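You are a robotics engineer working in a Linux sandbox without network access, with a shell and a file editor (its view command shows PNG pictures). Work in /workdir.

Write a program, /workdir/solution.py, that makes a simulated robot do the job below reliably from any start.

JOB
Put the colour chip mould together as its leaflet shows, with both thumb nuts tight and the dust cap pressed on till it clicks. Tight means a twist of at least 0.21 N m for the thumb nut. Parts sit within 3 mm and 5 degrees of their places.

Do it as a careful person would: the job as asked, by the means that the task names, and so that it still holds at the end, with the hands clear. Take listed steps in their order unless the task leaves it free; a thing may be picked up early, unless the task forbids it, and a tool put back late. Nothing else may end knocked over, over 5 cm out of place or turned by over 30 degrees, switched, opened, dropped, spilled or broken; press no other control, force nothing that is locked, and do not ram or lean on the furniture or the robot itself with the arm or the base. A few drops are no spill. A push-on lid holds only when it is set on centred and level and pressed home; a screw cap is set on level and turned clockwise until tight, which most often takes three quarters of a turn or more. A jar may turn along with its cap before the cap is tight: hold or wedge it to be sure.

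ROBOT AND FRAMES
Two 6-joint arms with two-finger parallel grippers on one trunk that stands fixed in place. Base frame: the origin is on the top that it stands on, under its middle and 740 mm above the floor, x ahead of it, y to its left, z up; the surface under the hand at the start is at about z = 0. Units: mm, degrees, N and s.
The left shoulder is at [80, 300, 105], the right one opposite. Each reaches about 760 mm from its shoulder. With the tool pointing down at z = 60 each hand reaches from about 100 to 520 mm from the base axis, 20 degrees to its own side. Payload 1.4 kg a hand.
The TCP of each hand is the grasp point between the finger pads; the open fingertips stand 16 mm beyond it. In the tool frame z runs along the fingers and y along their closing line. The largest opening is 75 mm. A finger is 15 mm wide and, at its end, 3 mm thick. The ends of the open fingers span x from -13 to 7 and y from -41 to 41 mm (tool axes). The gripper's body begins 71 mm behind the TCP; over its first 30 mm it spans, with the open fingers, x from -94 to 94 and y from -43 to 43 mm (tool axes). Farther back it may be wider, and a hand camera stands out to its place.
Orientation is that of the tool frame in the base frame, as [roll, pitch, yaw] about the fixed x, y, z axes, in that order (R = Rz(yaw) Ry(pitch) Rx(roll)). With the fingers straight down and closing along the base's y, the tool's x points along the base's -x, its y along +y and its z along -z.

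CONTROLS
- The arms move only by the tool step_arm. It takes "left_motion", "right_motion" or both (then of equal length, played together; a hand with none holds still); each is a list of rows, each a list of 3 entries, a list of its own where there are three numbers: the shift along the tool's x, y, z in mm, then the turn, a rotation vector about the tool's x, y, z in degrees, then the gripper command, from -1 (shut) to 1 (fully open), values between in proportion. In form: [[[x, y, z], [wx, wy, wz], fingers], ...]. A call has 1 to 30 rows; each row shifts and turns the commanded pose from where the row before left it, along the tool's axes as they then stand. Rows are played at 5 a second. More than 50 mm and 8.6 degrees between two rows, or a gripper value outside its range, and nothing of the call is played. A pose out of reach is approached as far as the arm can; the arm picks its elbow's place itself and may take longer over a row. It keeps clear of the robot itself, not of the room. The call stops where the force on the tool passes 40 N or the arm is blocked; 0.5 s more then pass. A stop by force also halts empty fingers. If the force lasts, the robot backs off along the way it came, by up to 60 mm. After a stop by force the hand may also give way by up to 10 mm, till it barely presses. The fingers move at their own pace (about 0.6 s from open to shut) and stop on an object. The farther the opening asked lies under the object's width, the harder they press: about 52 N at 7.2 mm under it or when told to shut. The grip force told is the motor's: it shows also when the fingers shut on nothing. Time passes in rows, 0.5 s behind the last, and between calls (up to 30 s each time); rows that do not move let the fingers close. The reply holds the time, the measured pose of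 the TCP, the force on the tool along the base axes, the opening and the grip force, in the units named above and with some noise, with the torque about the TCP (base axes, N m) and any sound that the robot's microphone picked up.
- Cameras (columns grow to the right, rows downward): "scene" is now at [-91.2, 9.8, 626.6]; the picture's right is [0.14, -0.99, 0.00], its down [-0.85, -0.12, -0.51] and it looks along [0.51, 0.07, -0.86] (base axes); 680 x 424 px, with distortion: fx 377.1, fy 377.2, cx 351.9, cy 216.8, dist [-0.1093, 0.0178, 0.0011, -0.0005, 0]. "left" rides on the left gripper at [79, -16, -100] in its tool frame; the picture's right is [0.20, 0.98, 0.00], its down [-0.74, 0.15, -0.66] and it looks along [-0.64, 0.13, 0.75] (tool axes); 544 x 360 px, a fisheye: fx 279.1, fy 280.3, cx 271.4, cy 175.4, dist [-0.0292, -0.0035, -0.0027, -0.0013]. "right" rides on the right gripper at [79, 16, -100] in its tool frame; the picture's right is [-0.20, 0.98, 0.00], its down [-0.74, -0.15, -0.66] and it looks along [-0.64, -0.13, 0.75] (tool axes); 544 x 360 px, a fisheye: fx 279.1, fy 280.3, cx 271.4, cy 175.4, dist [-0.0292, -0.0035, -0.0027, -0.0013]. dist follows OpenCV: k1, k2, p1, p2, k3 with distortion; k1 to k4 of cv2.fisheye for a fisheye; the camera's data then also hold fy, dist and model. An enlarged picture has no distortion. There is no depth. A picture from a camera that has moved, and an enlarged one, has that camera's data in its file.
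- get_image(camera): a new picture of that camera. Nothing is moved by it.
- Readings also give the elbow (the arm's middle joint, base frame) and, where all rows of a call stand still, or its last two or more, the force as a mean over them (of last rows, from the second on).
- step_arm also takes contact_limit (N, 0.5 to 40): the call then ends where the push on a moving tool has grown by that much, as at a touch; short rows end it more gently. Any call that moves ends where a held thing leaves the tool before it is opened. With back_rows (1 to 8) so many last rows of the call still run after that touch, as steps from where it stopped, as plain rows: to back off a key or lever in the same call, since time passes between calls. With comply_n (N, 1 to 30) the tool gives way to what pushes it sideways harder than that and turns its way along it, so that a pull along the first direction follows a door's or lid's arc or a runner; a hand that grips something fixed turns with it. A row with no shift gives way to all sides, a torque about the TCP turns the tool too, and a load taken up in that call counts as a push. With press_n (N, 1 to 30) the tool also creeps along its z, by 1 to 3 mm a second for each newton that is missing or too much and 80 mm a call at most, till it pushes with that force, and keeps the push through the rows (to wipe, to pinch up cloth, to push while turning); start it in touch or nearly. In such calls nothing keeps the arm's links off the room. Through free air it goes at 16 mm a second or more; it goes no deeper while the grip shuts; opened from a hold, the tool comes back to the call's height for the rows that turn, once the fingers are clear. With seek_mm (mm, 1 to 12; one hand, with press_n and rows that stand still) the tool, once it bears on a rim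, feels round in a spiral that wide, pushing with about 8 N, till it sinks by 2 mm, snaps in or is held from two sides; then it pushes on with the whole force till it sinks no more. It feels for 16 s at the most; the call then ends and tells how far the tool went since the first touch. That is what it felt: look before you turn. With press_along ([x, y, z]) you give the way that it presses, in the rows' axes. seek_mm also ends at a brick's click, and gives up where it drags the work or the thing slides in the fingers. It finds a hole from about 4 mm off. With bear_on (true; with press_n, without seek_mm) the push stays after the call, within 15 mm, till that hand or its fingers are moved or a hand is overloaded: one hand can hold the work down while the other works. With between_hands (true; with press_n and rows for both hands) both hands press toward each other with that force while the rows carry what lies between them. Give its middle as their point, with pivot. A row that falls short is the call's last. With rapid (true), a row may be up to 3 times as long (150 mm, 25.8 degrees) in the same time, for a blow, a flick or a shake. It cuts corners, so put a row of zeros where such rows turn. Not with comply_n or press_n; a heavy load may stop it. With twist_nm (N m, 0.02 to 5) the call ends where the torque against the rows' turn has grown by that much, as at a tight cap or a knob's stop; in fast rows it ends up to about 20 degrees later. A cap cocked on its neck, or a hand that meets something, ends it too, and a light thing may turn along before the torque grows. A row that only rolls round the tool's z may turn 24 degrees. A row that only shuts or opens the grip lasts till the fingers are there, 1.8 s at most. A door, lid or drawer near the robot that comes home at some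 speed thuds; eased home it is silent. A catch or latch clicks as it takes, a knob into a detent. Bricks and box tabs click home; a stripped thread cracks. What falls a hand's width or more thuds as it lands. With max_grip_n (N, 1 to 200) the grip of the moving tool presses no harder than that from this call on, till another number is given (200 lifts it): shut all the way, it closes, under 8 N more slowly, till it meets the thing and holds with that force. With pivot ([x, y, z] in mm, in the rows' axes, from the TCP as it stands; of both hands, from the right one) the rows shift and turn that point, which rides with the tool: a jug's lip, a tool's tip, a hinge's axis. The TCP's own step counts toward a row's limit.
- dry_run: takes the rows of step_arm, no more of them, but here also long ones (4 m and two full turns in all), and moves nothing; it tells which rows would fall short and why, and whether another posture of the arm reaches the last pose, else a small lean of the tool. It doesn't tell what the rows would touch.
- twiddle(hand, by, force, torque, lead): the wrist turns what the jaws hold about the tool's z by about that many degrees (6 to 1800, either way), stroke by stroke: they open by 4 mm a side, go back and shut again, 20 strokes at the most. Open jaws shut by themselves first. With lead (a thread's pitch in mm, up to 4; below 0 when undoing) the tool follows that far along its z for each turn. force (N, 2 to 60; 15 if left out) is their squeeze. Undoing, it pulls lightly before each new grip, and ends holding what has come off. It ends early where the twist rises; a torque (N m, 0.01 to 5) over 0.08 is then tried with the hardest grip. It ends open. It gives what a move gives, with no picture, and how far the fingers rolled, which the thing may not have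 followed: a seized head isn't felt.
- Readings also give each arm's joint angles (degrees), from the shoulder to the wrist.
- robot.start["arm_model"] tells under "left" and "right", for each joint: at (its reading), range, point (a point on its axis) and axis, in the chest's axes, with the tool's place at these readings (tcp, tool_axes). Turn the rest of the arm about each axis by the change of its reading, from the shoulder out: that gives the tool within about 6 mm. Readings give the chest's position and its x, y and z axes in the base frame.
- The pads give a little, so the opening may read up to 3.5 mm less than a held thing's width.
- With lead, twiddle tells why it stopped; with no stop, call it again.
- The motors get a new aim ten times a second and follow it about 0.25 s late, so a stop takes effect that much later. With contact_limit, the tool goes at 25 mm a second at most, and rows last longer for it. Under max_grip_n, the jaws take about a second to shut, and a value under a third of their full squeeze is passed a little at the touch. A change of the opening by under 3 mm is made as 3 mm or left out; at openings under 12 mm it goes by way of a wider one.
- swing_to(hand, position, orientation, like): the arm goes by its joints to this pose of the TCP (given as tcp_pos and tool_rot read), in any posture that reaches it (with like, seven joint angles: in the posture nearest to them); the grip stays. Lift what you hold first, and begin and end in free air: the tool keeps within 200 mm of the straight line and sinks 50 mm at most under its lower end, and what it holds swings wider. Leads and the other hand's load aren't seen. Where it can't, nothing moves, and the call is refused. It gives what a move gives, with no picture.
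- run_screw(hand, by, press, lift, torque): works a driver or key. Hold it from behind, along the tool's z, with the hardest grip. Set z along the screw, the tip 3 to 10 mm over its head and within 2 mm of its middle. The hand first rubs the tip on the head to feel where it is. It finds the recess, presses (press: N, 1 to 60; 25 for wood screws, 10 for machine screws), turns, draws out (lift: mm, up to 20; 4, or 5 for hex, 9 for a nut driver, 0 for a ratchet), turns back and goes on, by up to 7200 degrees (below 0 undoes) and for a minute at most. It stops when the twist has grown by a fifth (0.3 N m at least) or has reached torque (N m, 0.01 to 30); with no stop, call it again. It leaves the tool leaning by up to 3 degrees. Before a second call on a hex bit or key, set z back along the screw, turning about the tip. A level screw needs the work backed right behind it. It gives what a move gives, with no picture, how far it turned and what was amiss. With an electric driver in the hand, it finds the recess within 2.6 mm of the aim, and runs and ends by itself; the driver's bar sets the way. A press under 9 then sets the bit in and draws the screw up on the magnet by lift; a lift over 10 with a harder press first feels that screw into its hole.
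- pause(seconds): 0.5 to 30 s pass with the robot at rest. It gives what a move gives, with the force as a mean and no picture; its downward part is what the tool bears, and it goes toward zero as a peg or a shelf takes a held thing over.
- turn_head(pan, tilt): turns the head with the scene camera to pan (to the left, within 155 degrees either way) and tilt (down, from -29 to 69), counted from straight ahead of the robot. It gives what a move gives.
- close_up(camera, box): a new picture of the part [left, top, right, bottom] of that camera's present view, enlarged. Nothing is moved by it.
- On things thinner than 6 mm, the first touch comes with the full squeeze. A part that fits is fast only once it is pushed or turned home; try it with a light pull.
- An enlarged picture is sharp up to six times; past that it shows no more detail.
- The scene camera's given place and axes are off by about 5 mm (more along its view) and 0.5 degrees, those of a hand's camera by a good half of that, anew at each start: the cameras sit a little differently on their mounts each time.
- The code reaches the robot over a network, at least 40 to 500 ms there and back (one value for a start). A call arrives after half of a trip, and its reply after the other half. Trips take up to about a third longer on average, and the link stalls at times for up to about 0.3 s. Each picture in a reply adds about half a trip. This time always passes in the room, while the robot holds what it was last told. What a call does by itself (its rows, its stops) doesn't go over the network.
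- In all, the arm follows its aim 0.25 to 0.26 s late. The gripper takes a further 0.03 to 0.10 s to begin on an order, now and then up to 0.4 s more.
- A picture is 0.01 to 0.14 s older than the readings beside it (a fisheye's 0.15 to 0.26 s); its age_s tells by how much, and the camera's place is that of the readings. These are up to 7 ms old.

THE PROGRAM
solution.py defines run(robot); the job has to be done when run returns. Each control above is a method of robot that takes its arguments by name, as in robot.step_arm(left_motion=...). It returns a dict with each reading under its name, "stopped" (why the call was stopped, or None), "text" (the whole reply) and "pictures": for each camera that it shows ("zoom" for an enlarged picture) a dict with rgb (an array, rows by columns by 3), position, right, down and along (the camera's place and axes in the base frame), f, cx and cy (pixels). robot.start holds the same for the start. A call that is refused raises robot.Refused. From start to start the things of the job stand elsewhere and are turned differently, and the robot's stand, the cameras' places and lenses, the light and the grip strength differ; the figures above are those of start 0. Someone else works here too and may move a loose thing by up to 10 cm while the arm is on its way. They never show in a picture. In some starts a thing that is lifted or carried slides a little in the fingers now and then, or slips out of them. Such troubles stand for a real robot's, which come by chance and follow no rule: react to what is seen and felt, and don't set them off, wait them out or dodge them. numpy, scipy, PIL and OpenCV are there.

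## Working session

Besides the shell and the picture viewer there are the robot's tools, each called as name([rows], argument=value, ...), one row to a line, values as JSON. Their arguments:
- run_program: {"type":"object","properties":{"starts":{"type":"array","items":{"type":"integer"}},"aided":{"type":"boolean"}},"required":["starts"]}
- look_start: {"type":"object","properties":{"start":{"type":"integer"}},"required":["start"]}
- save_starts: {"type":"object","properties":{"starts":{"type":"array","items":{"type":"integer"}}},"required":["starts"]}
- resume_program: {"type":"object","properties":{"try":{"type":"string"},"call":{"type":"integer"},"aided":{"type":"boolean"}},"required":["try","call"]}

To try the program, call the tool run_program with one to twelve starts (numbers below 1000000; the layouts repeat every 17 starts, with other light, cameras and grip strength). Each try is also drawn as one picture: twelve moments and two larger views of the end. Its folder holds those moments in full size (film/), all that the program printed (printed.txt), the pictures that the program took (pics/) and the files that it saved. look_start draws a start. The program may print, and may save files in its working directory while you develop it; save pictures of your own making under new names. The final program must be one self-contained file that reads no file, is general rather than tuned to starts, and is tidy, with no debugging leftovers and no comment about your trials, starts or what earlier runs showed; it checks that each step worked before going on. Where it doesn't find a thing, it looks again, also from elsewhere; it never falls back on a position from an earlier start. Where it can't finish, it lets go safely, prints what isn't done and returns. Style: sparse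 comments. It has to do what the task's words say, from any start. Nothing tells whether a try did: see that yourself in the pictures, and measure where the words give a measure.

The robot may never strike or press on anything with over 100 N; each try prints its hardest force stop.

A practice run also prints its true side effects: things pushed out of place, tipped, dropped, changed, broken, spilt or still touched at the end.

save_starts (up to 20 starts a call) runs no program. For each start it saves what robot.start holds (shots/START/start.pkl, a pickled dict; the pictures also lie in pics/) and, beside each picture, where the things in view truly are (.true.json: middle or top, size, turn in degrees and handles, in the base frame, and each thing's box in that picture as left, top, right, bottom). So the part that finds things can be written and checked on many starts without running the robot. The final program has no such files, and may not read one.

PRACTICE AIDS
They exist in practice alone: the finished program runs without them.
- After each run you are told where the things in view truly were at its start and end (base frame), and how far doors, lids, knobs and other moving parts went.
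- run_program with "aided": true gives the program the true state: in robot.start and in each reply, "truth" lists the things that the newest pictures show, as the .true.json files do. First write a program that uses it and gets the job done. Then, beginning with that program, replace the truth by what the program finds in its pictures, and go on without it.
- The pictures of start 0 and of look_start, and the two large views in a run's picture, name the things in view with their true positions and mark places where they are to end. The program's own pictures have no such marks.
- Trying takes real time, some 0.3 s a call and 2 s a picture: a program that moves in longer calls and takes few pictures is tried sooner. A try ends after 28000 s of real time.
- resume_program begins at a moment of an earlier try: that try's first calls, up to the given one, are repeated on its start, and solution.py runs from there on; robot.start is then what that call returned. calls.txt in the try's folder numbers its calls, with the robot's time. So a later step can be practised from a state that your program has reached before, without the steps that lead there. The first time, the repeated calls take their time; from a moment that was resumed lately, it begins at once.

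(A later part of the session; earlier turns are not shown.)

```bash
cd /workdir; cat src/e_arm.py src/f_plan.py
```

```text
# ---------------------------------------------------------------- the arms

class Chain:
    """Kinematics of one arm, from the robot's own model of it."""

    def __init__(self, model, chest):
        real = norm(model['axis'], axis=1) > 0.5
        self.at, self.range, self.point, self.axis = (np.array(model[key], float)[real]
                                                      for key in ('at', 'range', 'point', 'axis'))
        self.point, self.axis = self.point + chest, unit(self.axis)
        self.home = pose(np.add(model['tcp'], chest),
                         Rotation.from_matrix(np.transpose(model['tool_axes'])).as_matrix())
        wrist = self.point[5] + self.axis[5] * ((self.point[4] - self.point[5]) @ self.axis[5])
        self.wrist = apply(inv(self.home), wrist)
        self.links = norm(np.diff([*self.point[1:4], wrist], axis=0), axis=1)
        self.offset = norm((self.point[1] - self.point[0])[:2])
        at = self.angles(self.home)
        self.sign = np.sign(np.diag([self.angles(self.tool(self.at + d)) - at for d in np.eye(6)]))
        self.zero = self.at - self.sign * at
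        self.range[2, 0] = self.zero[2] + 22

    def frames(self, q):
        """The tool's pose, a point on each joint and each joint's axis."""
        T, points, axes = np.eye(4), [], []
        for point, axis, by in zip(self.point, self.axis, q - self.at):
            points.append(apply(T, point))
            axes.append(T[:3, :3] @ axis)
            R = turn(axis * by)
            T = T @ pose(point - R @ point, R)
        return T @ self.home, np.array(points), np.array(axes)

    def tool(self, q):
        return self.frames(q)[0]

    def angles(self, T):
        upper, fore, hand = self.links
        x, z = T[..., :3, 0], T[..., :3, 2]
        W = T[..., :3, 3] + T[..., :3, :3] @ self.wrist - (*self.point[0, :2], self.point[1, 2])
        out = unit(W * (1, 1, 0))
        pitch = np.arctan2((z * out).sum(-1), z[..., 2]) % (2 * np.pi)
        r = (W * out).sum(-1) - self.offset - hand * np.sin(pitch)
        h = W[..., 2] - hand * np.cos(pitch)
        c = (r * r + h * h - upper ** 2 - fore ** 2) / (2 * upper * fore)
        elbow = np.where(c < 1, np.arccos(np.clip(c, -1, 1)), 1 - c)
        shoulder = np.arctan2(r, h) - np.arctan2(fore * np.sin(elbow), upper + fore * np.cos(elbow))
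        ahead = out * np.cos(pitch)[..., None] - UP * np.sin(pitch)[..., None]
        return np.degrees(np.stack([
            np.arctan2(W[..., 1], W[..., 0]), shoulder, elbow, pitch - shoulder - elbow,
            np.arcsin(np.clip((z * np.cross(UP, out)).sum(-1), -1, 1)),
            np.arctan2((np.cross(ahead, x) * z).sum(-1), (ahead * x).sum(-1))], -1))

    def joints(self, T):
        return self.zero + self.sign * self.angles(T)

    def slack(self, q):
        return np.minimum(q - self.range[:, 0], self.range[:, 1] - q).min(-1)

    def burden(self, q):
        """Rough torque of the arm's own weight on each joint, N m."""
        T, points, axes = self.frames(q)
        middles = np.array([points[1:3].mean(0), points[2:4].mean(0), points[4], apply(T, (-35, 0, -110))])
        weights = np.array([13, 10, 7, 9]) * (np.arange(6)[:, None] <= (1, 2, 4, 5))
        levers = (weights[:, :, None] * (middles - points[:, None])).sum(1) / 1000
        return (np.cross(levers, -UP) * axes).sum(1)


class Arm:
    """An arm with its camera. T is where the tool truly is; read and aim are in the motors' terms."""
    PLAY = 0.15

    def __init__(self, robot, name, belief):
        self.robot, self.name, self.belief = robot, name, belief
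        self.side = 1 if name == 'left' else -1
        self.chain = Chain(robot.start['arm_model'][name], robot.start['chest position'])
        self.offsets = belief.add(np.zeros(6), 1.5)
        self.play = belief.add(np.zeros(6), self.PLAY)
        self.give = belief.add([0, 0.03, 0, 0.7, 0.6, 0.6], [0, 0.08, 0.12, 0.4, 0.4, 0.8])
        self.base = belief.add(np.zeros(6), [9, 3, 3, 0.5, 0.7, 0.1])
        self.slots = [*self.offsets, *self.play, *self.give, *self.base]
        self.mount = belief.add(np.zeros(6), [3, 3, 3, 0.35, 0.35, 0.35])
        self.lens_slots = [*self.slots, *self.mount]
        self.q = self.load = self.origin = None
        self.snapped = False
        self.note(robot.start)
        self.aim, self.lag, self.fingers = self.read, np.zeros(3), 1.0
        self.lens = robot.start['pictures'][name]
        self.seat = inv(self.read) @ camera_pose(self.lens)

    def note(self, reply):
        position, rot, self.opening = (reply[f'{self.name}_{key}'] for key in ('tcp_pos', 'tool_rot', 'opening'))
        self.reply = reply
        self.snapped |= any(word in str(reply.get('heard')) for word in ('snap', 'click'))
        self.stand(pose(position, Rotation.from_euler('xyz', rot, degrees=True).as_matrix()))

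    def stand(self, read):
        before = self.q
        self.read, self.q = read, self.chain.joints(read)
        self.torques = self.chain.burden(self.q)
        self.rest = inv(self.chain.tool(self.q)) @ self.read
        if before is not None:
            keep = np.exp(-np.abs(self.q - before) / 8)
            self.belief.fade(self.play, keep, np.diag(self.PLAY ** 2 * (1 - keep ** 2)))

    def footing(self, x):
        foot = pose(self.chain.point[0])
        return moved(foot, x[self.base]) @ inv(foot)

    def bend(self, x, torques):
        return x[self.offsets] + x[self.play] + x[self.give] * torques

    def pose(self, x):
        return self.footing(x) @ self.chain.tool(self.q + self.bend(x, self.torques)) @ self.rest

    @property
    def T(self):
        return self.pose(self.belief.x)

    @property
    def shape(self):
        return hand_shape(round(self.opening), self.side)

    def bodies(self):
        """Corners of convex bodies that hold the links and the hand."""
        joints, ball = self.chain.frames(self.q)[1], corners([-42] * 3, [42] * 3)
        return ([np.r_[a + ball, b + ball] for a, b in zip(joints[1:4], joints[2:5])]
                + [apply(self.T, solid.points) for solid in self.shape.solids])

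    def eye(self, x, lens=None):
        return moved(self.pose(x) @ self.seat, x[self.mount])

    def joints(self, T):
        """About the joint readings at which the tool truly stands at T; takes arrays of poses too."""
        x = self.belief.x
        return self.chain.joints(inv(self.footing(x)) @ T) - x[self.offsets]

    def tool(self, q):
        x = self.belief.x
        return self.footing(x) @ self.chain.tool(q + x[self.offsets])

    def reading(self, T):
        """What the motors read when the tool truly stands at T."""
        x = self.belief.x
        bare = inv(self.footing(x)) @ T
        q = self.chain.joints(bare)
        rest = inv(self.chain.tool(q)) @ bare
        return self.chain.tool(q - self.bend(x, self.chain.burden(q - x[self.offsets]))) @ rest

    def can(self, legs, *poses):
        """Whether the robot finds these legs, and then these poses, in reach and clear of itself."""
        way = sum(legs, [])[::-1]
        aims = [self.aim, *map(self.reading, [*way[::len(way) // (30 - len(poses)) + 1][::-1], *poses])]
        rows = [[*twist_to(a, b).reshape(2, 3).tolist(), self.fingers] for a, b in zip(aims, aims[1:])]
        return 'short' not in self.robot.dry_run(**{self.name + '_motion': rows})['text']

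    def play_rows(self, rows, **options):
        self.note(self.robot.step_arm(**{self.name + '_motion': rows}, **options))

    def follow(self, aims, step=25.0, still=1, **options):
        """Plays rows through these aims; raises Failed if the arm is stopped."""
        rows, marks, at = [], [], self.aim
        for aim in aims:
            way, start = twist_to(at, aim), at
            n = int(max(norm(way[:3]) / step, norm(way[3:]) / 8)) + 1
            for i in range(1, n + 1):
                to = moved(start, way * i / n)
                rows.append([*twist_to(at, to).reshape(2, 3).tolist(), self.fingers])
                marks.append(at := to)
        rows += [[[0, 0, 0], [0, 0, 0], self.fingers]] * still
        marks += [at] * still
        for i in range(0, len(rows), 30):
            self.play_rows(rows[i:i + 30], **options)
            if self.reply['stopped']:
                self.aim, self.lag = self.read, np.zeros(3)
                raise Failed(f'the {self.name} arm was stopped: {self.reply["stopped"]}')
            self.aim = marks[i:i + 30][-1]

    def trace(self, poses, step=25.0, still=1, **options):
        self.follow([pose(self.lag) @ self.reading(T) for T in poses], step, still, **options)

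    def reach(self, poses, step):
        """Goes through the poses in free air and checks that the tool has come along."""
        for _ in range(2):
            self.trace(poses, step)
            off = twist_to(self.aim, self.read)
            if norm(off[:3]) < 20 and norm(off[3:]) < 4:
                return
            self.aim, self.lag, poses = self.read, np.zeros(3), poses[-1:]
            if norm(off[:3]) > 70 or norm(off[3:]) > 20:
                break
        raise Failed(f'the {self.name} arm does not get to its goal')

    def go(self, T, within=1.0, tries=4, step=15.0):
        """Goes straight to T and makes up for sag and friction."""
        for _ in range(tries):
            self.reach([T], step)
            miss = self.reading(T)[:3, 3] - self.read[:3, 3]
            if norm(miss * (1, 1, 0.4)) < within:
                break
            self.lag = self.lag + 0.7 * miss

    def grip(self, opening, squeeze=None):
        self.fingers = float(np.clip(opening / 37.5 - 1, -1, 1))
        self.play_rows([[[0, 0, 0], [0, 0, 0], self.fingers]] * 2, **({'max_grip_n': squeeze} if squeeze else {}))

    def look(self, points):
        """An enlarged picture that holds these points, as far as the camera sees them."""
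        size = np.array(self.lens['rgb'].shape[1::-1])
        uv = np.clip(to_pixels(self.lens, apply(inv(self.eye(self.belief.x)), points)), 0, size)
        half = np.clip(np.ptp(uv, axis=0).max() / 2 + 12, 46, 165)
        middle = np.clip((uv.min(0) + uv.max(0)) / 2, half, size - half)
        reply = self.robot.close_up(camera=self.name, box=[int(v) for v in (*(middle - half), *(middle + half))])
        self.stand(camera_pose(reply['pictures']['zoom']) @ inv(self.seat))
        return View(reply['pictures']['zoom'], self)


# ---------------------------------------------------------------- planning

class Move:
    """One pick and place: the tool stands at part.T @ take, then at goal @ leave."""

    def __init__(self, arm, take, width, opening, goal, leave, seat, cost):
        self.arm, self.take, self.width, self.opening = arm, take, width, opening
        self.goal, self.leave, self.seat, self.cost = goal, leave, seat, cost


class Planner:
    """Finds the cheapest chain of grips that brings a part to a seat, by way of free spots if need be."""
    HOVER = 45.0
    REGRIP = 14.0

    def __init__(self, arms, room):
        self.arms, self.room = arms, room
        self.spurned = []   # arms and tool poses that have led to trouble
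        self.refusals = 0

    def clearance(self, shape, T, limit, apart=(), table=True):
        limit = min(limit, apply(T, shape.points)[:, 2].min()) if table else limit
        for thing in self.room():
            if thing not in apart:
                limit = gap(shape, T, thing.shape, thing.T, limit)
        return limit

    def own_cost(self, arm, tool):
        """What the hand's nearness to its upper arm and to the stand costs at this pose and above it."""
        hand, free = hand_shape(50, arm.side), 40
        for T in (tool, drawn_back(tool, self.HOVER)):
            shoulder, elbow = arm.chain.frames(arm.joints(T))[1][1:3]
            for shape, place in ((UPPER_ARM, pose(shoulder, swing(UP, elbow - shoulder))), (STAND.shape, np.eye(4))):
                free = gap(hand, T, shape, arm.footing(arm.belief.x) @ place, free)
        return (40 - free) ** 2 / 150 if free > -42 else np.inf

    def allowed(self, arm, tool, *more):
        """Whether the robot would take the hand to this pose and on to more; near itself it is asked."""
        cost = max(self.own_cost(arm, T) for T in (tool, *more))
        legs = self.legs(arm, drawn_back(tool, self.HOVER), 12, 25)
        around = [pose(p) @ tool for p in ring(0, 0, -2, 4, 4)]
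        return cost == 0 or np.isfinite(cost) and arm.can(legs, *around, *more)

    @staticmethod
    def alike(tools, T, within):
        """Which of the poses lie within so many mm and degrees of T."""
        cosine = ((tools[..., :3, :3] * T[:3, :3]).sum((-2, -1)) - 1) / 2
        return (cosine > np.cos(np.radians(within))) & (norm(tools[..., :3, 3] - T[:3, 3], axis=-1) < within)

    def rough_costs(self, arm, tools, floor):
        """What reach, lean and nearness to the floor cost at these tool poses."""
        q = arm.joints(tools)
        slack = np.minimum(arm.chain.slack(q), arm.chain.slack(arm.joints(raised(tools, self.HOVER))) + 2)
        over = tools[:, 2, 3] - floor + np.min([(tools[:, 2, :3] @ solid.points.T).min(1)
                                                for solid in hand_shape(10, arm.side).solids], 0)
        wrist = (tools[:, :3, 3] + tools[:, :3, :3] @ arm.chain.wrist)[:, :2]
        foot = arm.chain.point[0, :2]
        along = np.clip(((wrist - foot) @ -foot) / ((wrist - foot) ** 2).sum(1), 0, 1)
        clear = ((norm(foot + along[:, None] * (wrist - foot), axis=1) > 85) & (norm(wrist - foot, axis=1) > 110)
                 & (norm(wrist - foot * (1, -1), axis=1) > 170) & (slack > 3) & (over > 0.6))
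        lean = np.degrees(np.arccos(np.clip(-tools[:, 2, 2], -1, 1)))
        cost = (lean / 25) ** 2 + 25 / np.maximum(slack, 3) + 2.5 / np.maximum(over, 0.6)
        for T in (T for other, T in self.spurned if other is arm):
            cost += 8 * self.alike(tools, T, 22)
        return np.where(clear, cost + 6 * np.abs(tools[:, 2, 1]) + 0.004 * np.abs(q[:, 5]), np.inf)

    def room_cost(self, arm, tool, width, part):
        """What the things around cost at this tool pose, and the opening that fits between them."""
        best = np.inf, 0
        steady = [thing for thing in self.room() if thing.parent or thing.kind not in PARTS]
        for spare, extra in ((12, 0), (7, 1.5), (4.5, 4)):
            opening = min(75, round(width + spare))
            hand = hand_shape(opening, arm.side)
            if extra < best[0] and self.clearance(hand, tool, 1, [part]) > 0.4:
                near = 6 - self.clearance(hand, raised(tool, 5), 6, [part])
                crowded = 8 - self.clearance(hand, tool, 8, [part, *steady], False)
                best = min(best, (extra + near ** 2 / 3 + crowded ** 2 / 2, opening))
        return best[0] + self.own_cost(arm, tool), best[1]

    def plan(self, part, seats, rests):
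        """The first move toward a seat, if there is a way; seats and rests are poses."""
        kind = part.kind
        states = np.array([part.T, *seats, *rests])
        is_seat = (np.arange(len(states)) > 0) & (np.arange(len(states)) <= len(seats))
        poses, count = states[:, None] @ kind.alike, len(kind.grips)
        cost = self.cost_table(kind, poses, is_seat)
        table, openings, cleared, self.refusals = cost.min(1), {}, set(), 0
        for _ in range(4000):
            route, total = self.cheapest(table, is_seat)
            if not route or self.refusals > 80:
                break
            steps = [(s, cost[s, :, w].argmin(), w) for s, w in route]
            fresh = [step for step in steps if step not in openings]
            for s, a, w in fresh or [step for step in steps if step not in cleared][:1]:
                arm, tool = self.arms[w // count], poses[s, a] @ kind.grips[w % count]
                if fresh:
                    extra, openings[s, a, w] = self.room_cost(arm, tool, kind.widths[w % count], part)
                    cost[s, a, w] += extra
                elif self.allowed(arm, tool):
                    cleared.add((s, a, w))
                else:
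                    self.refusals += 1
                    cost[s, :, w - w % count:][:, :count] += 5 * self.alike(poses[s, :, None] @ kind.grips, tool, 10)
                    cost[s, a, w] = np.inf
                table[s] = cost[s].min(0)
            if cleared.issuperset(steps):
                (_, a, w), (s, b, _) = steps[:2]
                grip = kind.grips[w % count]
                return Move(self.arms[w // count], kind.alike[a] @ grip, kind.widths[w % count],
                            [openings[step] for step in steps[:2]], states[s], kind.alike[b] @ grip,
                            s - 1 if is_seat[s] else None, total)

    def cost_table(self, kind, poses, is_seat):
        """Rough costs by state, by turn that leaves the part alike, and by arm and grip."""
        up = np.where(is_seat[:, None, None], kind.alike[:, 2, :3], poses[..., 2, :3])
        down, level = -up @ kind.grips[:, :3, 2].T, np.abs(up @ kind.grips[:, :3, 1].T)
        least = np.cos(np.radians(np.where(is_seat, 16, 62)))[:, None, None]
        s, a, g = np.nonzero((down > least) & (level < (0.14 if kind.turned else 0.6)))
        tools = poses[s, a] @ kind.grips[g]
        floors = np.array([kind.bottom(T) - 7 * (kind is PLATE) for T in poses[:, 0]])
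        tipped = np.abs(up[:, 0]).max(1) < 0.99
        cost = np.full((*poses.shape[:2], 2 * len(kind.grips)), np.inf, np.float32)
        for i, arm in enumerate(self.arms):
            change = np.minimum(0.02 * np.abs(arm.joints(tools) - arm.q).max(1), 2) * (s == 0)
            cost[s, a, i * len(kind.grips) + g] = (self.rough_costs(arm, tools, floors[s]) + kind.flaws[g] / 2 + change
                                                   + 25 * (1 - down[s, a, g]) * is_seat[s] + 3 * tipped[s])
        return cost

    def cheapest(self, table, is_seat):
        """The cheapest route from state 0 as (state, way of gripping) pairs, and its cost."""
        to_go, rounds = np.where(is_seat, 0, np.inf), []
        for _ in range(5):
            ends = table + to_go[:, None]
            ends[0] = np.inf
            end = ends.argmin(0)
            costs = table + ends.min(0) + self.REGRIP
            way = costs.argmin(1)
            to_go = np.where(is_seat, 0, costs.min(1))
            rounds.append((way, end))
        route, state = [], 0
        while np.isfinite(to_go[0]) and not is_seat[state]:
            way, end = rounds.pop()
            route += [(state, way[state]), (end[way[state]], way[state])]
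            state = route[-1][0]
        return route, to_go[0]

    def path(self, arm, goal, least_lift=0):
        """The lowest way to the goal that keeps clear of the room and of the robot, else the nearest to that."""
        load = arm.load

        def room(T):
            free = self.clearance(arm.shape, T, 18, [load])
            if load:
                free = self.clearance(load.shape, T @ load.local, free, [load])
                free = gap(load.shape, T @ load.local, STAND.shape, np.eye(4), free)
            return free

        need, tight = min(room(arm.T), room(goal)) - 1, []
        for lift, unfold in ((0, 0), (4, 0), (8, 0), (12, 0), (17, 0), (8, 12), (23, 0), (12, 25), (30, 0), (20, 35)):
            if lift >= least_lift:
                legs = self.legs(arm, goal, lift, unfold)
                lack = max(0, need - min(room(T) for T in sum(legs, [])))
                if not lack and arm.can(legs):
                    return legs
                tight.append((lack, legs))
        tight.sort(key=lambda way: way[0])
        return next((legs for lack, legs in tight if 0 < lack < 10 and arm.can(legs)), tight[0][1])

    def legs(self, arm, goal, lift, unfold):
        """Legs of tool poses to the goal, with the shoulder tipped back and the elbow opened on the way."""
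        start, end = arm.joints(arm.T), arm.joints(goal)
        stops = [q - (0, lift, np.clip(q[2] - 100, 0, unfold), 0, 0, 0) for q in (start, end)] if lift else []
        return [self.leg(arm, a, b) for a, b in zip([start, *stops], [*stops, end])]

    @staticmethod
    def leg(arm, a, b):
        far = norm(np.diff([arm.tool(q)[:3, 3] for q in np.linspace(a, b, 5)], axis=0), axis=1).sum()
        n = int(max(far / 18, np.abs(b - a).max() / 4.5)) + 2
        return [arm.tool(a + (b - a) * (1 - np.cos(np.pi * i / n)) / 2) for i in range(1, n + 1)]
```

```bash
cd /workdir; cat src/h_job.py src/h_znuts.py
```

```text
# ---------------------------------------------------------------- handling

class Seat:
    """A place for a part on what fills another seat.

    The part enters depth mm above it, from aside mm along its x, and may later go travel mm farther down.
    """

    def __init__(self, kind, under, local, depth, aside=0.0, travel=0.0):
        self.kind, self.under, self.local = kind, under, local
        self.depth, self.aside, self.travel = depth, aside, travel
        self.part = None

    @property
    def host(self):
        return self.under.part

    @property
    def T(self):
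        return self.host.T @ self.local

    def nearest(self, part):
        """The pose in this seat that is nearest to the part's."""
        sunk = np.clip(-apply(inv(self.T), part.T[:3, 3])[2], 0, self.travel)
        return min(self.T @ shift(z=-sunk) @ self.kind.alike, key=lambda T: norm(twist_to(T, part.T)[3:]))

    def has(self, part, mm, degrees):
        T = self.nearest(part)
        return norm((T - part.T)[:3, 3]) < mm and self.kind.turn_between(T, part.T) < degrees


class Hands(Lookout):
    """Takes parts and sets them into their seats."""

    def __init__(self, robot):
        super().__init__(robot)
        self.planner = Planner(self.arms, self.room)
        self.parked, self.calibrated, self.attempt = set(), set(), None

    def travel(self, arm, goal, least_lift=0):
        self.parked.discard(arm)
        for leg in self.planner.path(arm, goal, least_lift):
            arm.reach(leg, 45)

    def park(self, arm):
        if arm not in self.parked:
            aside = np.clip((self.board.T[1, 3] if self.board else 0) + 200 * arm.side, -300, 300)
            heading = spin(z=np.degrees(np.arcsin(aside / 330)))
            self.travel(arm, shift(60, 300 * arm.side) @ heading @ shift(330, 0, 190) @ spin(y=160), 8)
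            self.parked.add(arm)

    def use(self, arm):
        """Parks all arms but this one."""
        for other in self.arms:
            if other is not arm:
                self.park(other)

    def peer(self, arm, point, yaw=0, lean=0, roll=0):
        """Brings the arm's camera over the point, lower and steeper if need be; tells whether it could."""
        heading = np.degrees(np.arctan2(*(point - arm.chain.point[0])[1::-1]))
        for (slant, drop), outward in product(((25, 0), (17, Planner.HOVER)), (0, 10, 20, 30, 40, -15, -30)):
            R = spin(z=heading) @ spin(y=-outward) @ spin(z=yaw) @ spin(y=180 + lean) @ spin(x=roll)
            T = pose(point - apply(R, arm.seat[:3, 3] + (230 - drop + outward) * turn([0, -slant, 0])[:, 2])) @ R
            T = raised(T, max(0, 105 - drop - apply(T, arm.shape.points)[:, 2].min()))
            under = raised(T, -drop)
            if (np.isfinite(self.planner.rough_costs(arm, under[None], 0))
                    and self.planner.clearance(arm.shape, T, 30) > 20):
                self.use(arm)
                if self.planner.allowed(arm, under):
                    self.travel(arm, T)
                    return True
        return False

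    def peer_any(self, point, yaw=0, lean=0):
        """The arm whose camera has been brought over the point, if any."""
        arms = sorted(self.arms, key=lambda arm: norm(point - arm.chain.point[0]) + 150 * (arm in self.parked))
        return next((arm for arm in arms if self.peer(arm, point, yaw, lean)), None)

    def calibrate(self, arm):
        """Learns the errors of the arm and its camera from the fingers and the bolster."""
        fingers = Thing(self.belief, FINGERS, arm.T, np.zeros((6, 6)))
        fingers.put(arm.T, np.zeros((6, 6)), arm)
        seen = []
        for *attitude, opening in ((0, 0, 0, 70), (60, 15, -8, 40), (10, -22, 8, 15), (-60, 5, 8, 55)):
            arm.grip(opening)
            if self.peer(arm, self.bolster.T[:3, 3], *attitude):
                view = arm.look(np.r_[self.outline(self.bolster), apply(arm.T, [(0, 0, -25)])])
                fingers.shape = arm.shape
                self.observe(fingers, view, 0.45)
                seen.append(self.observe(self.bolster, view))
        if seen and not any(seen):
            raise Lost(self.bolster)
        self.calibrated.add(arm)

    def rests(self, part):
        """Poses on free spots of the board to put the part down in; from the tipped ones it falls onto a face."""
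        kind = part.kind
        faces, upright = kind.faces[:1], (part.T @ kind.alike)[:, 2, 2].max()
        if upright < 0.995:
            stubby = kind.half[2] < 1.35 * kind.half[0]
            tips = ((0, 15), (0, -15), (15, 0), (-15, 0))[:stubby * (1 if kind.turned else 4)]
            faces = kind.faces + [spin(*tip) for tip in tips] + [spin(y=97.5)] * int(kind.turned and upright < -0.7)
        poses = [spin(z=yaw) @ face for face in faces
                 for yaw in range(0, 1 if kind.turned and face[2, 2] ** 2 > 0.99 else 360, 30)]
        return [shift(x, y, BOARD_TOP - kind.bottom(T)) @ T for x, y in self.free_spots(part) for T in poses]

    def plan(self, part, seats, thorough=True):
        """The next move for a part; if the robot refuses poses, one arm may be in the other's way."""
        move = self.planner.plan(part, [seat.T for seat in seats], self.rests(part))
        if self.planner.refusals and len(self.parked) < 2 and (thorough or not move):
            self.use(None)
            return self.plan(part, seats)
        return move

    def approach(self, part, seats, move):
        """Looks at the part from close by and settles on a way to grip it."""
        for yaw in (0, 60, -60, 0, 0):
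            if move:
                arm = move.arm
                self.attempt = arm, part.T @ move.take
                self.use(arm)
                self.travel(arm, drawn_back(part.T @ move.take, Planner.HOVER))
                arm.grip(min(75, move.width + 25))
            elif not (arm := self.peer_any(part.T[:3, 3], yaw)):
                continue
            self.inspect(arm, part)
            move = self.plan(part, seats, thorough=False)
            if move and move.arm is arm:
                off = twist_to(arm.T, drawn_back(part.T @ move.take, Planner.HOVER))
                if norm(off[:3]) < 28 and norm(off[3:]) < 25:
                    self.attempt = arm, part.T @ move.take
                    return move
        raise Lost(part)

    def take(self, part, move):
        arm = move.arm

        def at(height):
            return drawn_back(part.T @ move.take, height)

        arm.grip(move.opening[0])
        arm.go(at(Planner.HOVER - 10), 3)
        arm.go(at(apply(part.T, part.shape.points)[:, 2].max() - apply(at(0), PAD)[2] + 7), 1.5)
        part.loosen((1, 1, 0), (0, 0, 1))
        if not self.observe(part, arm.look(self.outline(part, 4)), 0.44):
            raise Missed(part)
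        arm.go(at(4), 1.0)
        arm.go(at(0), 0.8)
        arm.grip(0, part.kind.squeeze)
        if abs(arm.opening - move.width + 1.5) > 3.5:
            arm.grip(move.opening[0])
            raise Missed(part)
        held, closing = inv(arm.T) @ part.T, move.take[:3, 1]
        held = pose(held[:3, 3] * (1, 0, 1), swing(held[:3, :3] @ closing, (0, 1, 0)) @ held[:3, :3])
        part.put(arm.T @ held, spread(held, (1.2, 0.3, 1.2), (0.7, 2, 0.7)), arm)
        arm.load, arm.origin = part, arm.T
        arm.go(drawn_back(arm.T, Planner.HOVER), 3, step=12)
        self.check_load(arm, arm.look(self.outline(part, 6)))

    def check_load(self, arm, view):
        """Finds how the part now lies in the fingers."""
        part = arm.load
        for slid in (1, 4, 10):
            self.belief.fade(part.own, 1, spread(part.local, (slid, 0.1, slid), (0.2, 2.5 * slid, 0.2)))
            if arm.opening > 3 and self.observe(part, view, 0.5):
                return
        raise Failed(f'the {part.kind.name} is not seen in the hand')

    def tool_for(self, goal, move):
        """The tool's pose that brings its load to the goal."""
        part = move.arm.load
        T = goal @ move.leave @ inv(move.take)
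        if part.kind.turned:
            R = (goal @ move.leave @ part.local)[:3, :3]
            T = pose(T[:3, 3], swing(R[:, 2], T[:3, 2]) @ R)
        return T @ inv(part.local)

    def release(self, arm, opening, up=UP):
        part, arm.load, arm.lag = arm.load, None, np.zeros(3)
        part.put(part.T, spread(part.T, 2, 3))
        arm.trace([raised(arm.T, -1)])
        arm.grip(opening)
        arm.trace([pose(up * (Planner.HOVER + 5)) @ arm.T], 8)

    def lower(self, arm, T, spare):
        """Lowers the load toward the tool's pose T till it bears on something."""
        arm.go(raised(T, spare), 1.5)
        for height in np.linspace(spare, -4, int(spare / 6) + 2)[1:]:
            arm.trace([raised(T, height)], 2.5)
            if arm.T[2, 3] - T[2, 3] > height + 5:
                break

    def put_down(self, move):
        arm = move.arm
        self.attempt = arm, move.goal @ move.leave
        self.travel(arm, raised(self.tool_for(move.goal, move), Planner.HOVER - 15))
        self.check_load(arm, arm.look(self.outline(arm.load, 6)))
        self.lower(arm, self.tool_for(move.goal, move), 5)
        self.release(arm, move.opening[1])

    def put_back(self, arm):
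        """Returns the load to where it was taken; forgets it if it has left the fingers."""
        part = arm.load
        arm.grip(0)
        if arm.opening < 3:
            arm.load = None
            self.forget(part)
            return
        arm.trace([raised(arm.T, 30)], 8)
        self.travel(arm, raised(arm.origin, Planner.HOVER))
        self.lower(arm, arm.origin, 20)
        self.release(arm, arm.opening + 10)

    def sight_mould(self, view, host=None):
        """Learns from the view where the mould stands, and a host part on it."""
        for shifted, least in ((0.5, 0.5), (4, 0.5), (12, 0.4)):
            self.bolster.loosen((shifted, shifted, 0), (0, 0, shifted / 2))
            if any([self.observe(thing, view, least) for thing in self.mould()[::-1] if thing.kind in (PLATE, BOLSTER)]):
                return host and host.kind not in (PLATE, BOLSTER) and self.observe(host, view)
        raise Lost(self.bolster)

    def stir(self, arm, T, radius, rock):
        """Circles round T to let the load find its way in, and rocks it in case it has wedged."""
        hold, kind = pose(arm.load.T[:3, 3]), arm.load.kind
        twist = 0 if kind.turned else 50 * radius / kind.radius ** 1.2
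        rock *= min(1, 25 / kind.radius)
        a = np.linspace(0, 4 * np.pi, 17)
        size = np.abs(np.sin(a / 4)) ** 0.5
        arm.trace([shift(*(radius * k * np.array([np.cos(b), np.sin(b)]))) @ hold
                   @ spin(*(k * np.array([rock * np.cos(b), rock * np.sin(b), twist * np.sin(1.5 * b)])))
                   @ inv(hold) @ T for b, k in zip(a, size)])

    def height(self, arm, seat):
        return apply(inv(seat.T), arm.load.T[:3, 3])[2]

    def push_in(self, arm, seat, at):
        """Lowers the load step by step; the soft arm presses with about 0.7 N for each mm that it lags."""
        height, stuck = self.height(arm, seat), 0
        while height > (2.3 if stuck else 1.0):
            inside = height < seat.depth - 3
            if stuck > (3 if inside else 1):
                return False
            if stuck and inside:
                self.stir(arm, at(height - 1 - 5 * stuck), 2, 2.5)
            elif stuck:
                self.stir(arm, at(height - 4.5), 3.5, 0)
            else:
                arm.trace([at(max(height - (12 if inside else 8), -5))], 3)
            height, before = self.height(arm, seat), height
            stuck = 0 if height < before - 1.5 else stuck + 1
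        return True

    def insert(self, move, seat):
        arm, part, depth = move.arm, move.arm.load, seat.depth

        def at(height, aside=0.0):
            return self.tool_for(seat.T @ shift(aside, 0, height), move) @ shift(*offset)

        def sight(points):
            view = arm.look(np.r_[points, self.outline(part, 3)])
            self.check_load(arm, view)
            self.sight_mould(view, seat.host)

        top = apply(self.bolster.T, self.bolster.shape.points)[:, 2].max()
        peek, offset = shift(y=45 * arm.side * (part.kind is PLATE)), (0, 0)
        self.attempt = arm, move.goal @ move.leave
        self.travel(arm, at(max(depth + 25, top + 8 - part.kind.bottom(seat.T)), seat.aside) @ peek)
        sight(self.outline(self.bolster))
        for offset in ((0, 0), (1.6, 0), (-1.6, 0), (0, 0), (0, 1.3), (0, -1.3), (3, 0), (-3, 0)):
            if arm.chain.slack(arm.joints(at(0))) < 1 or self.planner.clearance(arm.shape, at(0), 1, [part]) < -1:
                raise Failed(f'the {part.kind.name} has slid too far in the fingers')
            arm.go(at(depth + 7 + 4 * seat.aside, seat.aside) @ peek, 1.2, step=8)
            sight(apply(seat.T, corners(-part.kind.half - 15, part.kind.half + 15)))
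            if seat.aside or part.kind is PLATE:
                arm.go(at(depth + 6, seat.aside), 1.2, 2, step=6)
            for height in (4, 2.5):
                arm.go(at(depth + height, -0.1 * seat.aside), 0.5, 2)
            if self.push_in(arm, seat, at):
                return
            arm.trace([at(depth + 8)], 5)
        raise Failed(f'the {part.kind.name} does not go in')

    def confirm(self, view, part, seat):
        """Looks whether the part sits in the seat, and notes what it finds."""
        self.sight_mould(view, seat.host)
        T = seat.nearest(part)
        part.put(T, spread(T, (0.8, 0.8, 1.5), 1.2), seat.host)
        if self.observe(part, view) and seat.has(part, 2.8, 4.5):
            T = seat.nearest(part)
            T = moved(T, twist_to(T, part.T) * (0.6, 0.6, 0, 0, 0, 0.6))
            part.put(T, spread(T, (0.4, 0.4, 0.2), (0.2, 0.2, 0.5)), seat.host)
            seat.part = part
        else:
            part.put(part.T, spread(part.T, 3, 5))
        return seat.part

    def views_of(self, thing):
        """Yields pictures of the thing from several sides."""
        for yaw, lean in ((0, 10), (70, 0), (-70, 0)):
            if arm := self.peer_any(thing.T[:3, 3], yaw, lean):
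                yield arm.look(self.outline(thing, max(0, 50 - thing.kind.radius)))

    def face_axis(self, T, span):
        """The arm that best points down the z axis of T, its pose there, and how far it can roll either way."""
        options = []
        for arm in self.arms:
            tools = np.array([T @ spin(y=180) @ spin(z=a) for a in range(0, 360, 10)])
            costs = self.planner.rough_costs(arm, tools, -100) + [self.planner.own_cost(arm, T) / 2 for T in tools]
            for i in np.argsort(np.abs(arm.joints(tools)[:, 5]))[:19]:
                for n in range(span // 50, span // 10 + 1):
                    worst = costs[np.arange(i - n, i + n + 1) % 36].max()
                    options.append((worst - 2 * n + (arm in self.parked), arm, tools[i], 10 * n))
        for cost, arm, tool, span in sorted(options, key=lambda option: option[0])[:150]:
            rolls = [tool @ spin(z=a) for a in np.linspace(-span, span, span // 10 + 1)]
            if np.isfinite(cost):
                self.use(arm)
                if self.planner.allowed(arm, *rolls):
                    return arm, tool, span
        raise Failed('no hand reaches the mould from above')


class Nut:
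    """A thumb nut on its stud, and the arm's hold on it."""
    PITCH = 1.25
    TRAVEL = 2120   # degrees from the stud's end to just short of the plate

    def __init__(self, hands, seat):
        self.hands, self.seat, self.part, self.turned = hands, seat, seat.part, 0.0
        self.arm = self.facing = self.span = None

    def tool(self, roll):
        return pose(apply(self.part.T, (0, 0, 12)), self.facing[:3, :3]) @ spin(z=roll)

    def look(self):
        """Checks that the nut has come down as far as it was turned."""
        view = self.arm.look(self.hands.outline(self.part, 40))
        self.hands.sight_mould(view)
        for doubt in (0.2, 3):
            self.part.loosen((0.2, 0.2, doubt), 0)
            if self.hands.observe(self.part, view, 0.5):
                seen = (self.seat.local - self.part.local)[2, 3] / self.PITCH * 360
                self.turned = seen if abs(seen - self.turned) > 400 else self.turned
                return
        raise Lost(self.part)

    def work(self, tight):
        """Winds the nut down, and tightens it if asked to."""
        self.arm, self.facing, self.span = self.hands.face_axis(self.part.T @ shift(z=12), 100)
        self.arm.grip(39)
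        self.hands.travel(self.arm, self.tool(-self.span) @ shift(z=-30))
        self.look()
        self.arm.go(self.tool(-self.span) @ shift(z=-14), 1.5)
        self.wind()
        if tight:
            self.tighten()
        self.arm.grip(39)
        self.arm.trace([self.arm.T @ shift(z=-35)], 10)
        self.look()
        if self.turned < self.TRAVEL - 500:
            raise Failed('a thumb nut is not down')

    @property
    def roll(self):
        return twist_to(self.facing, self.arm.T)[5]

    def swing_to(self, roll, **options):
        rolls = np.linspace(self.roll, roll, int(abs(roll - self.roll) / 7.5) + 2)[1:]
        self.arm.trace([self.tool(a) for a in rolls], **options)

    def note(self, by):
        self.turned += by
        self.part.local = shift(z=-self.PITCH * by / 360) @ self.part.local

    def seize(self, squeeze):
        arm = self.arm
        if self.roll > 5 - self.span:
            arm.grip(39)
            self.swing_to(-self.span)
            self.look()
        arm.lag = arm.lag * (0, 0, 1)
        arm.go(self.tool(-self.span), 1.5, 3)
        arm.grip(0, squeeze)
        if abs(arm.opening - 26.5) > 2.5:
            raise Failed('a thumb nut is not in the fingers')

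    def wind(self):
        for _ in range(3 * self.TRAVEL // (2 * self.span)):
            if self.turned > self.TRAVEL - 10:
                return
            self.seize(25)
            start = self.roll
            try:
                self.swing_to(min(self.span, start + max(0, self.TRAVEL - self.turned)), twist_nm=0.25)
            except Failed:
                if self.turned + self.roll - start > self.TRAVEL - 400:
                    return
            finally:
                self.note(self.roll - start)
        raise Failed('a thumb nut does not run down')

    def tighten(self):
        """Turns in small steps till the twist is well over what is asked, or nearly so and the fingers slip."""
        arm, most, beyond = self.arm, 0.0, 0.0
        for _ in range(6):
            self.seize(200)
            start = roll = self.roll
            twist = 0.0
            try:
                while roll < self.span - 12 and most < 0.42 and beyond < 40:
                    step = np.clip((0.45 - twist) / 0.036, 3, 12)
                    roll, beyond = roll + step, beyond + step * (most > 0.33)
                    arm.trace([self.tool(roll)], still=2)
                    twist = arm.reply[arm.name + '_ft_torque'][2]
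                    most = max(most, twist)
            finally:
                self.note(self.roll - start)
            if most >= 0.42 or beyond >= 40:
                return
        raise Failed('a thumb nut does not get tight')
```

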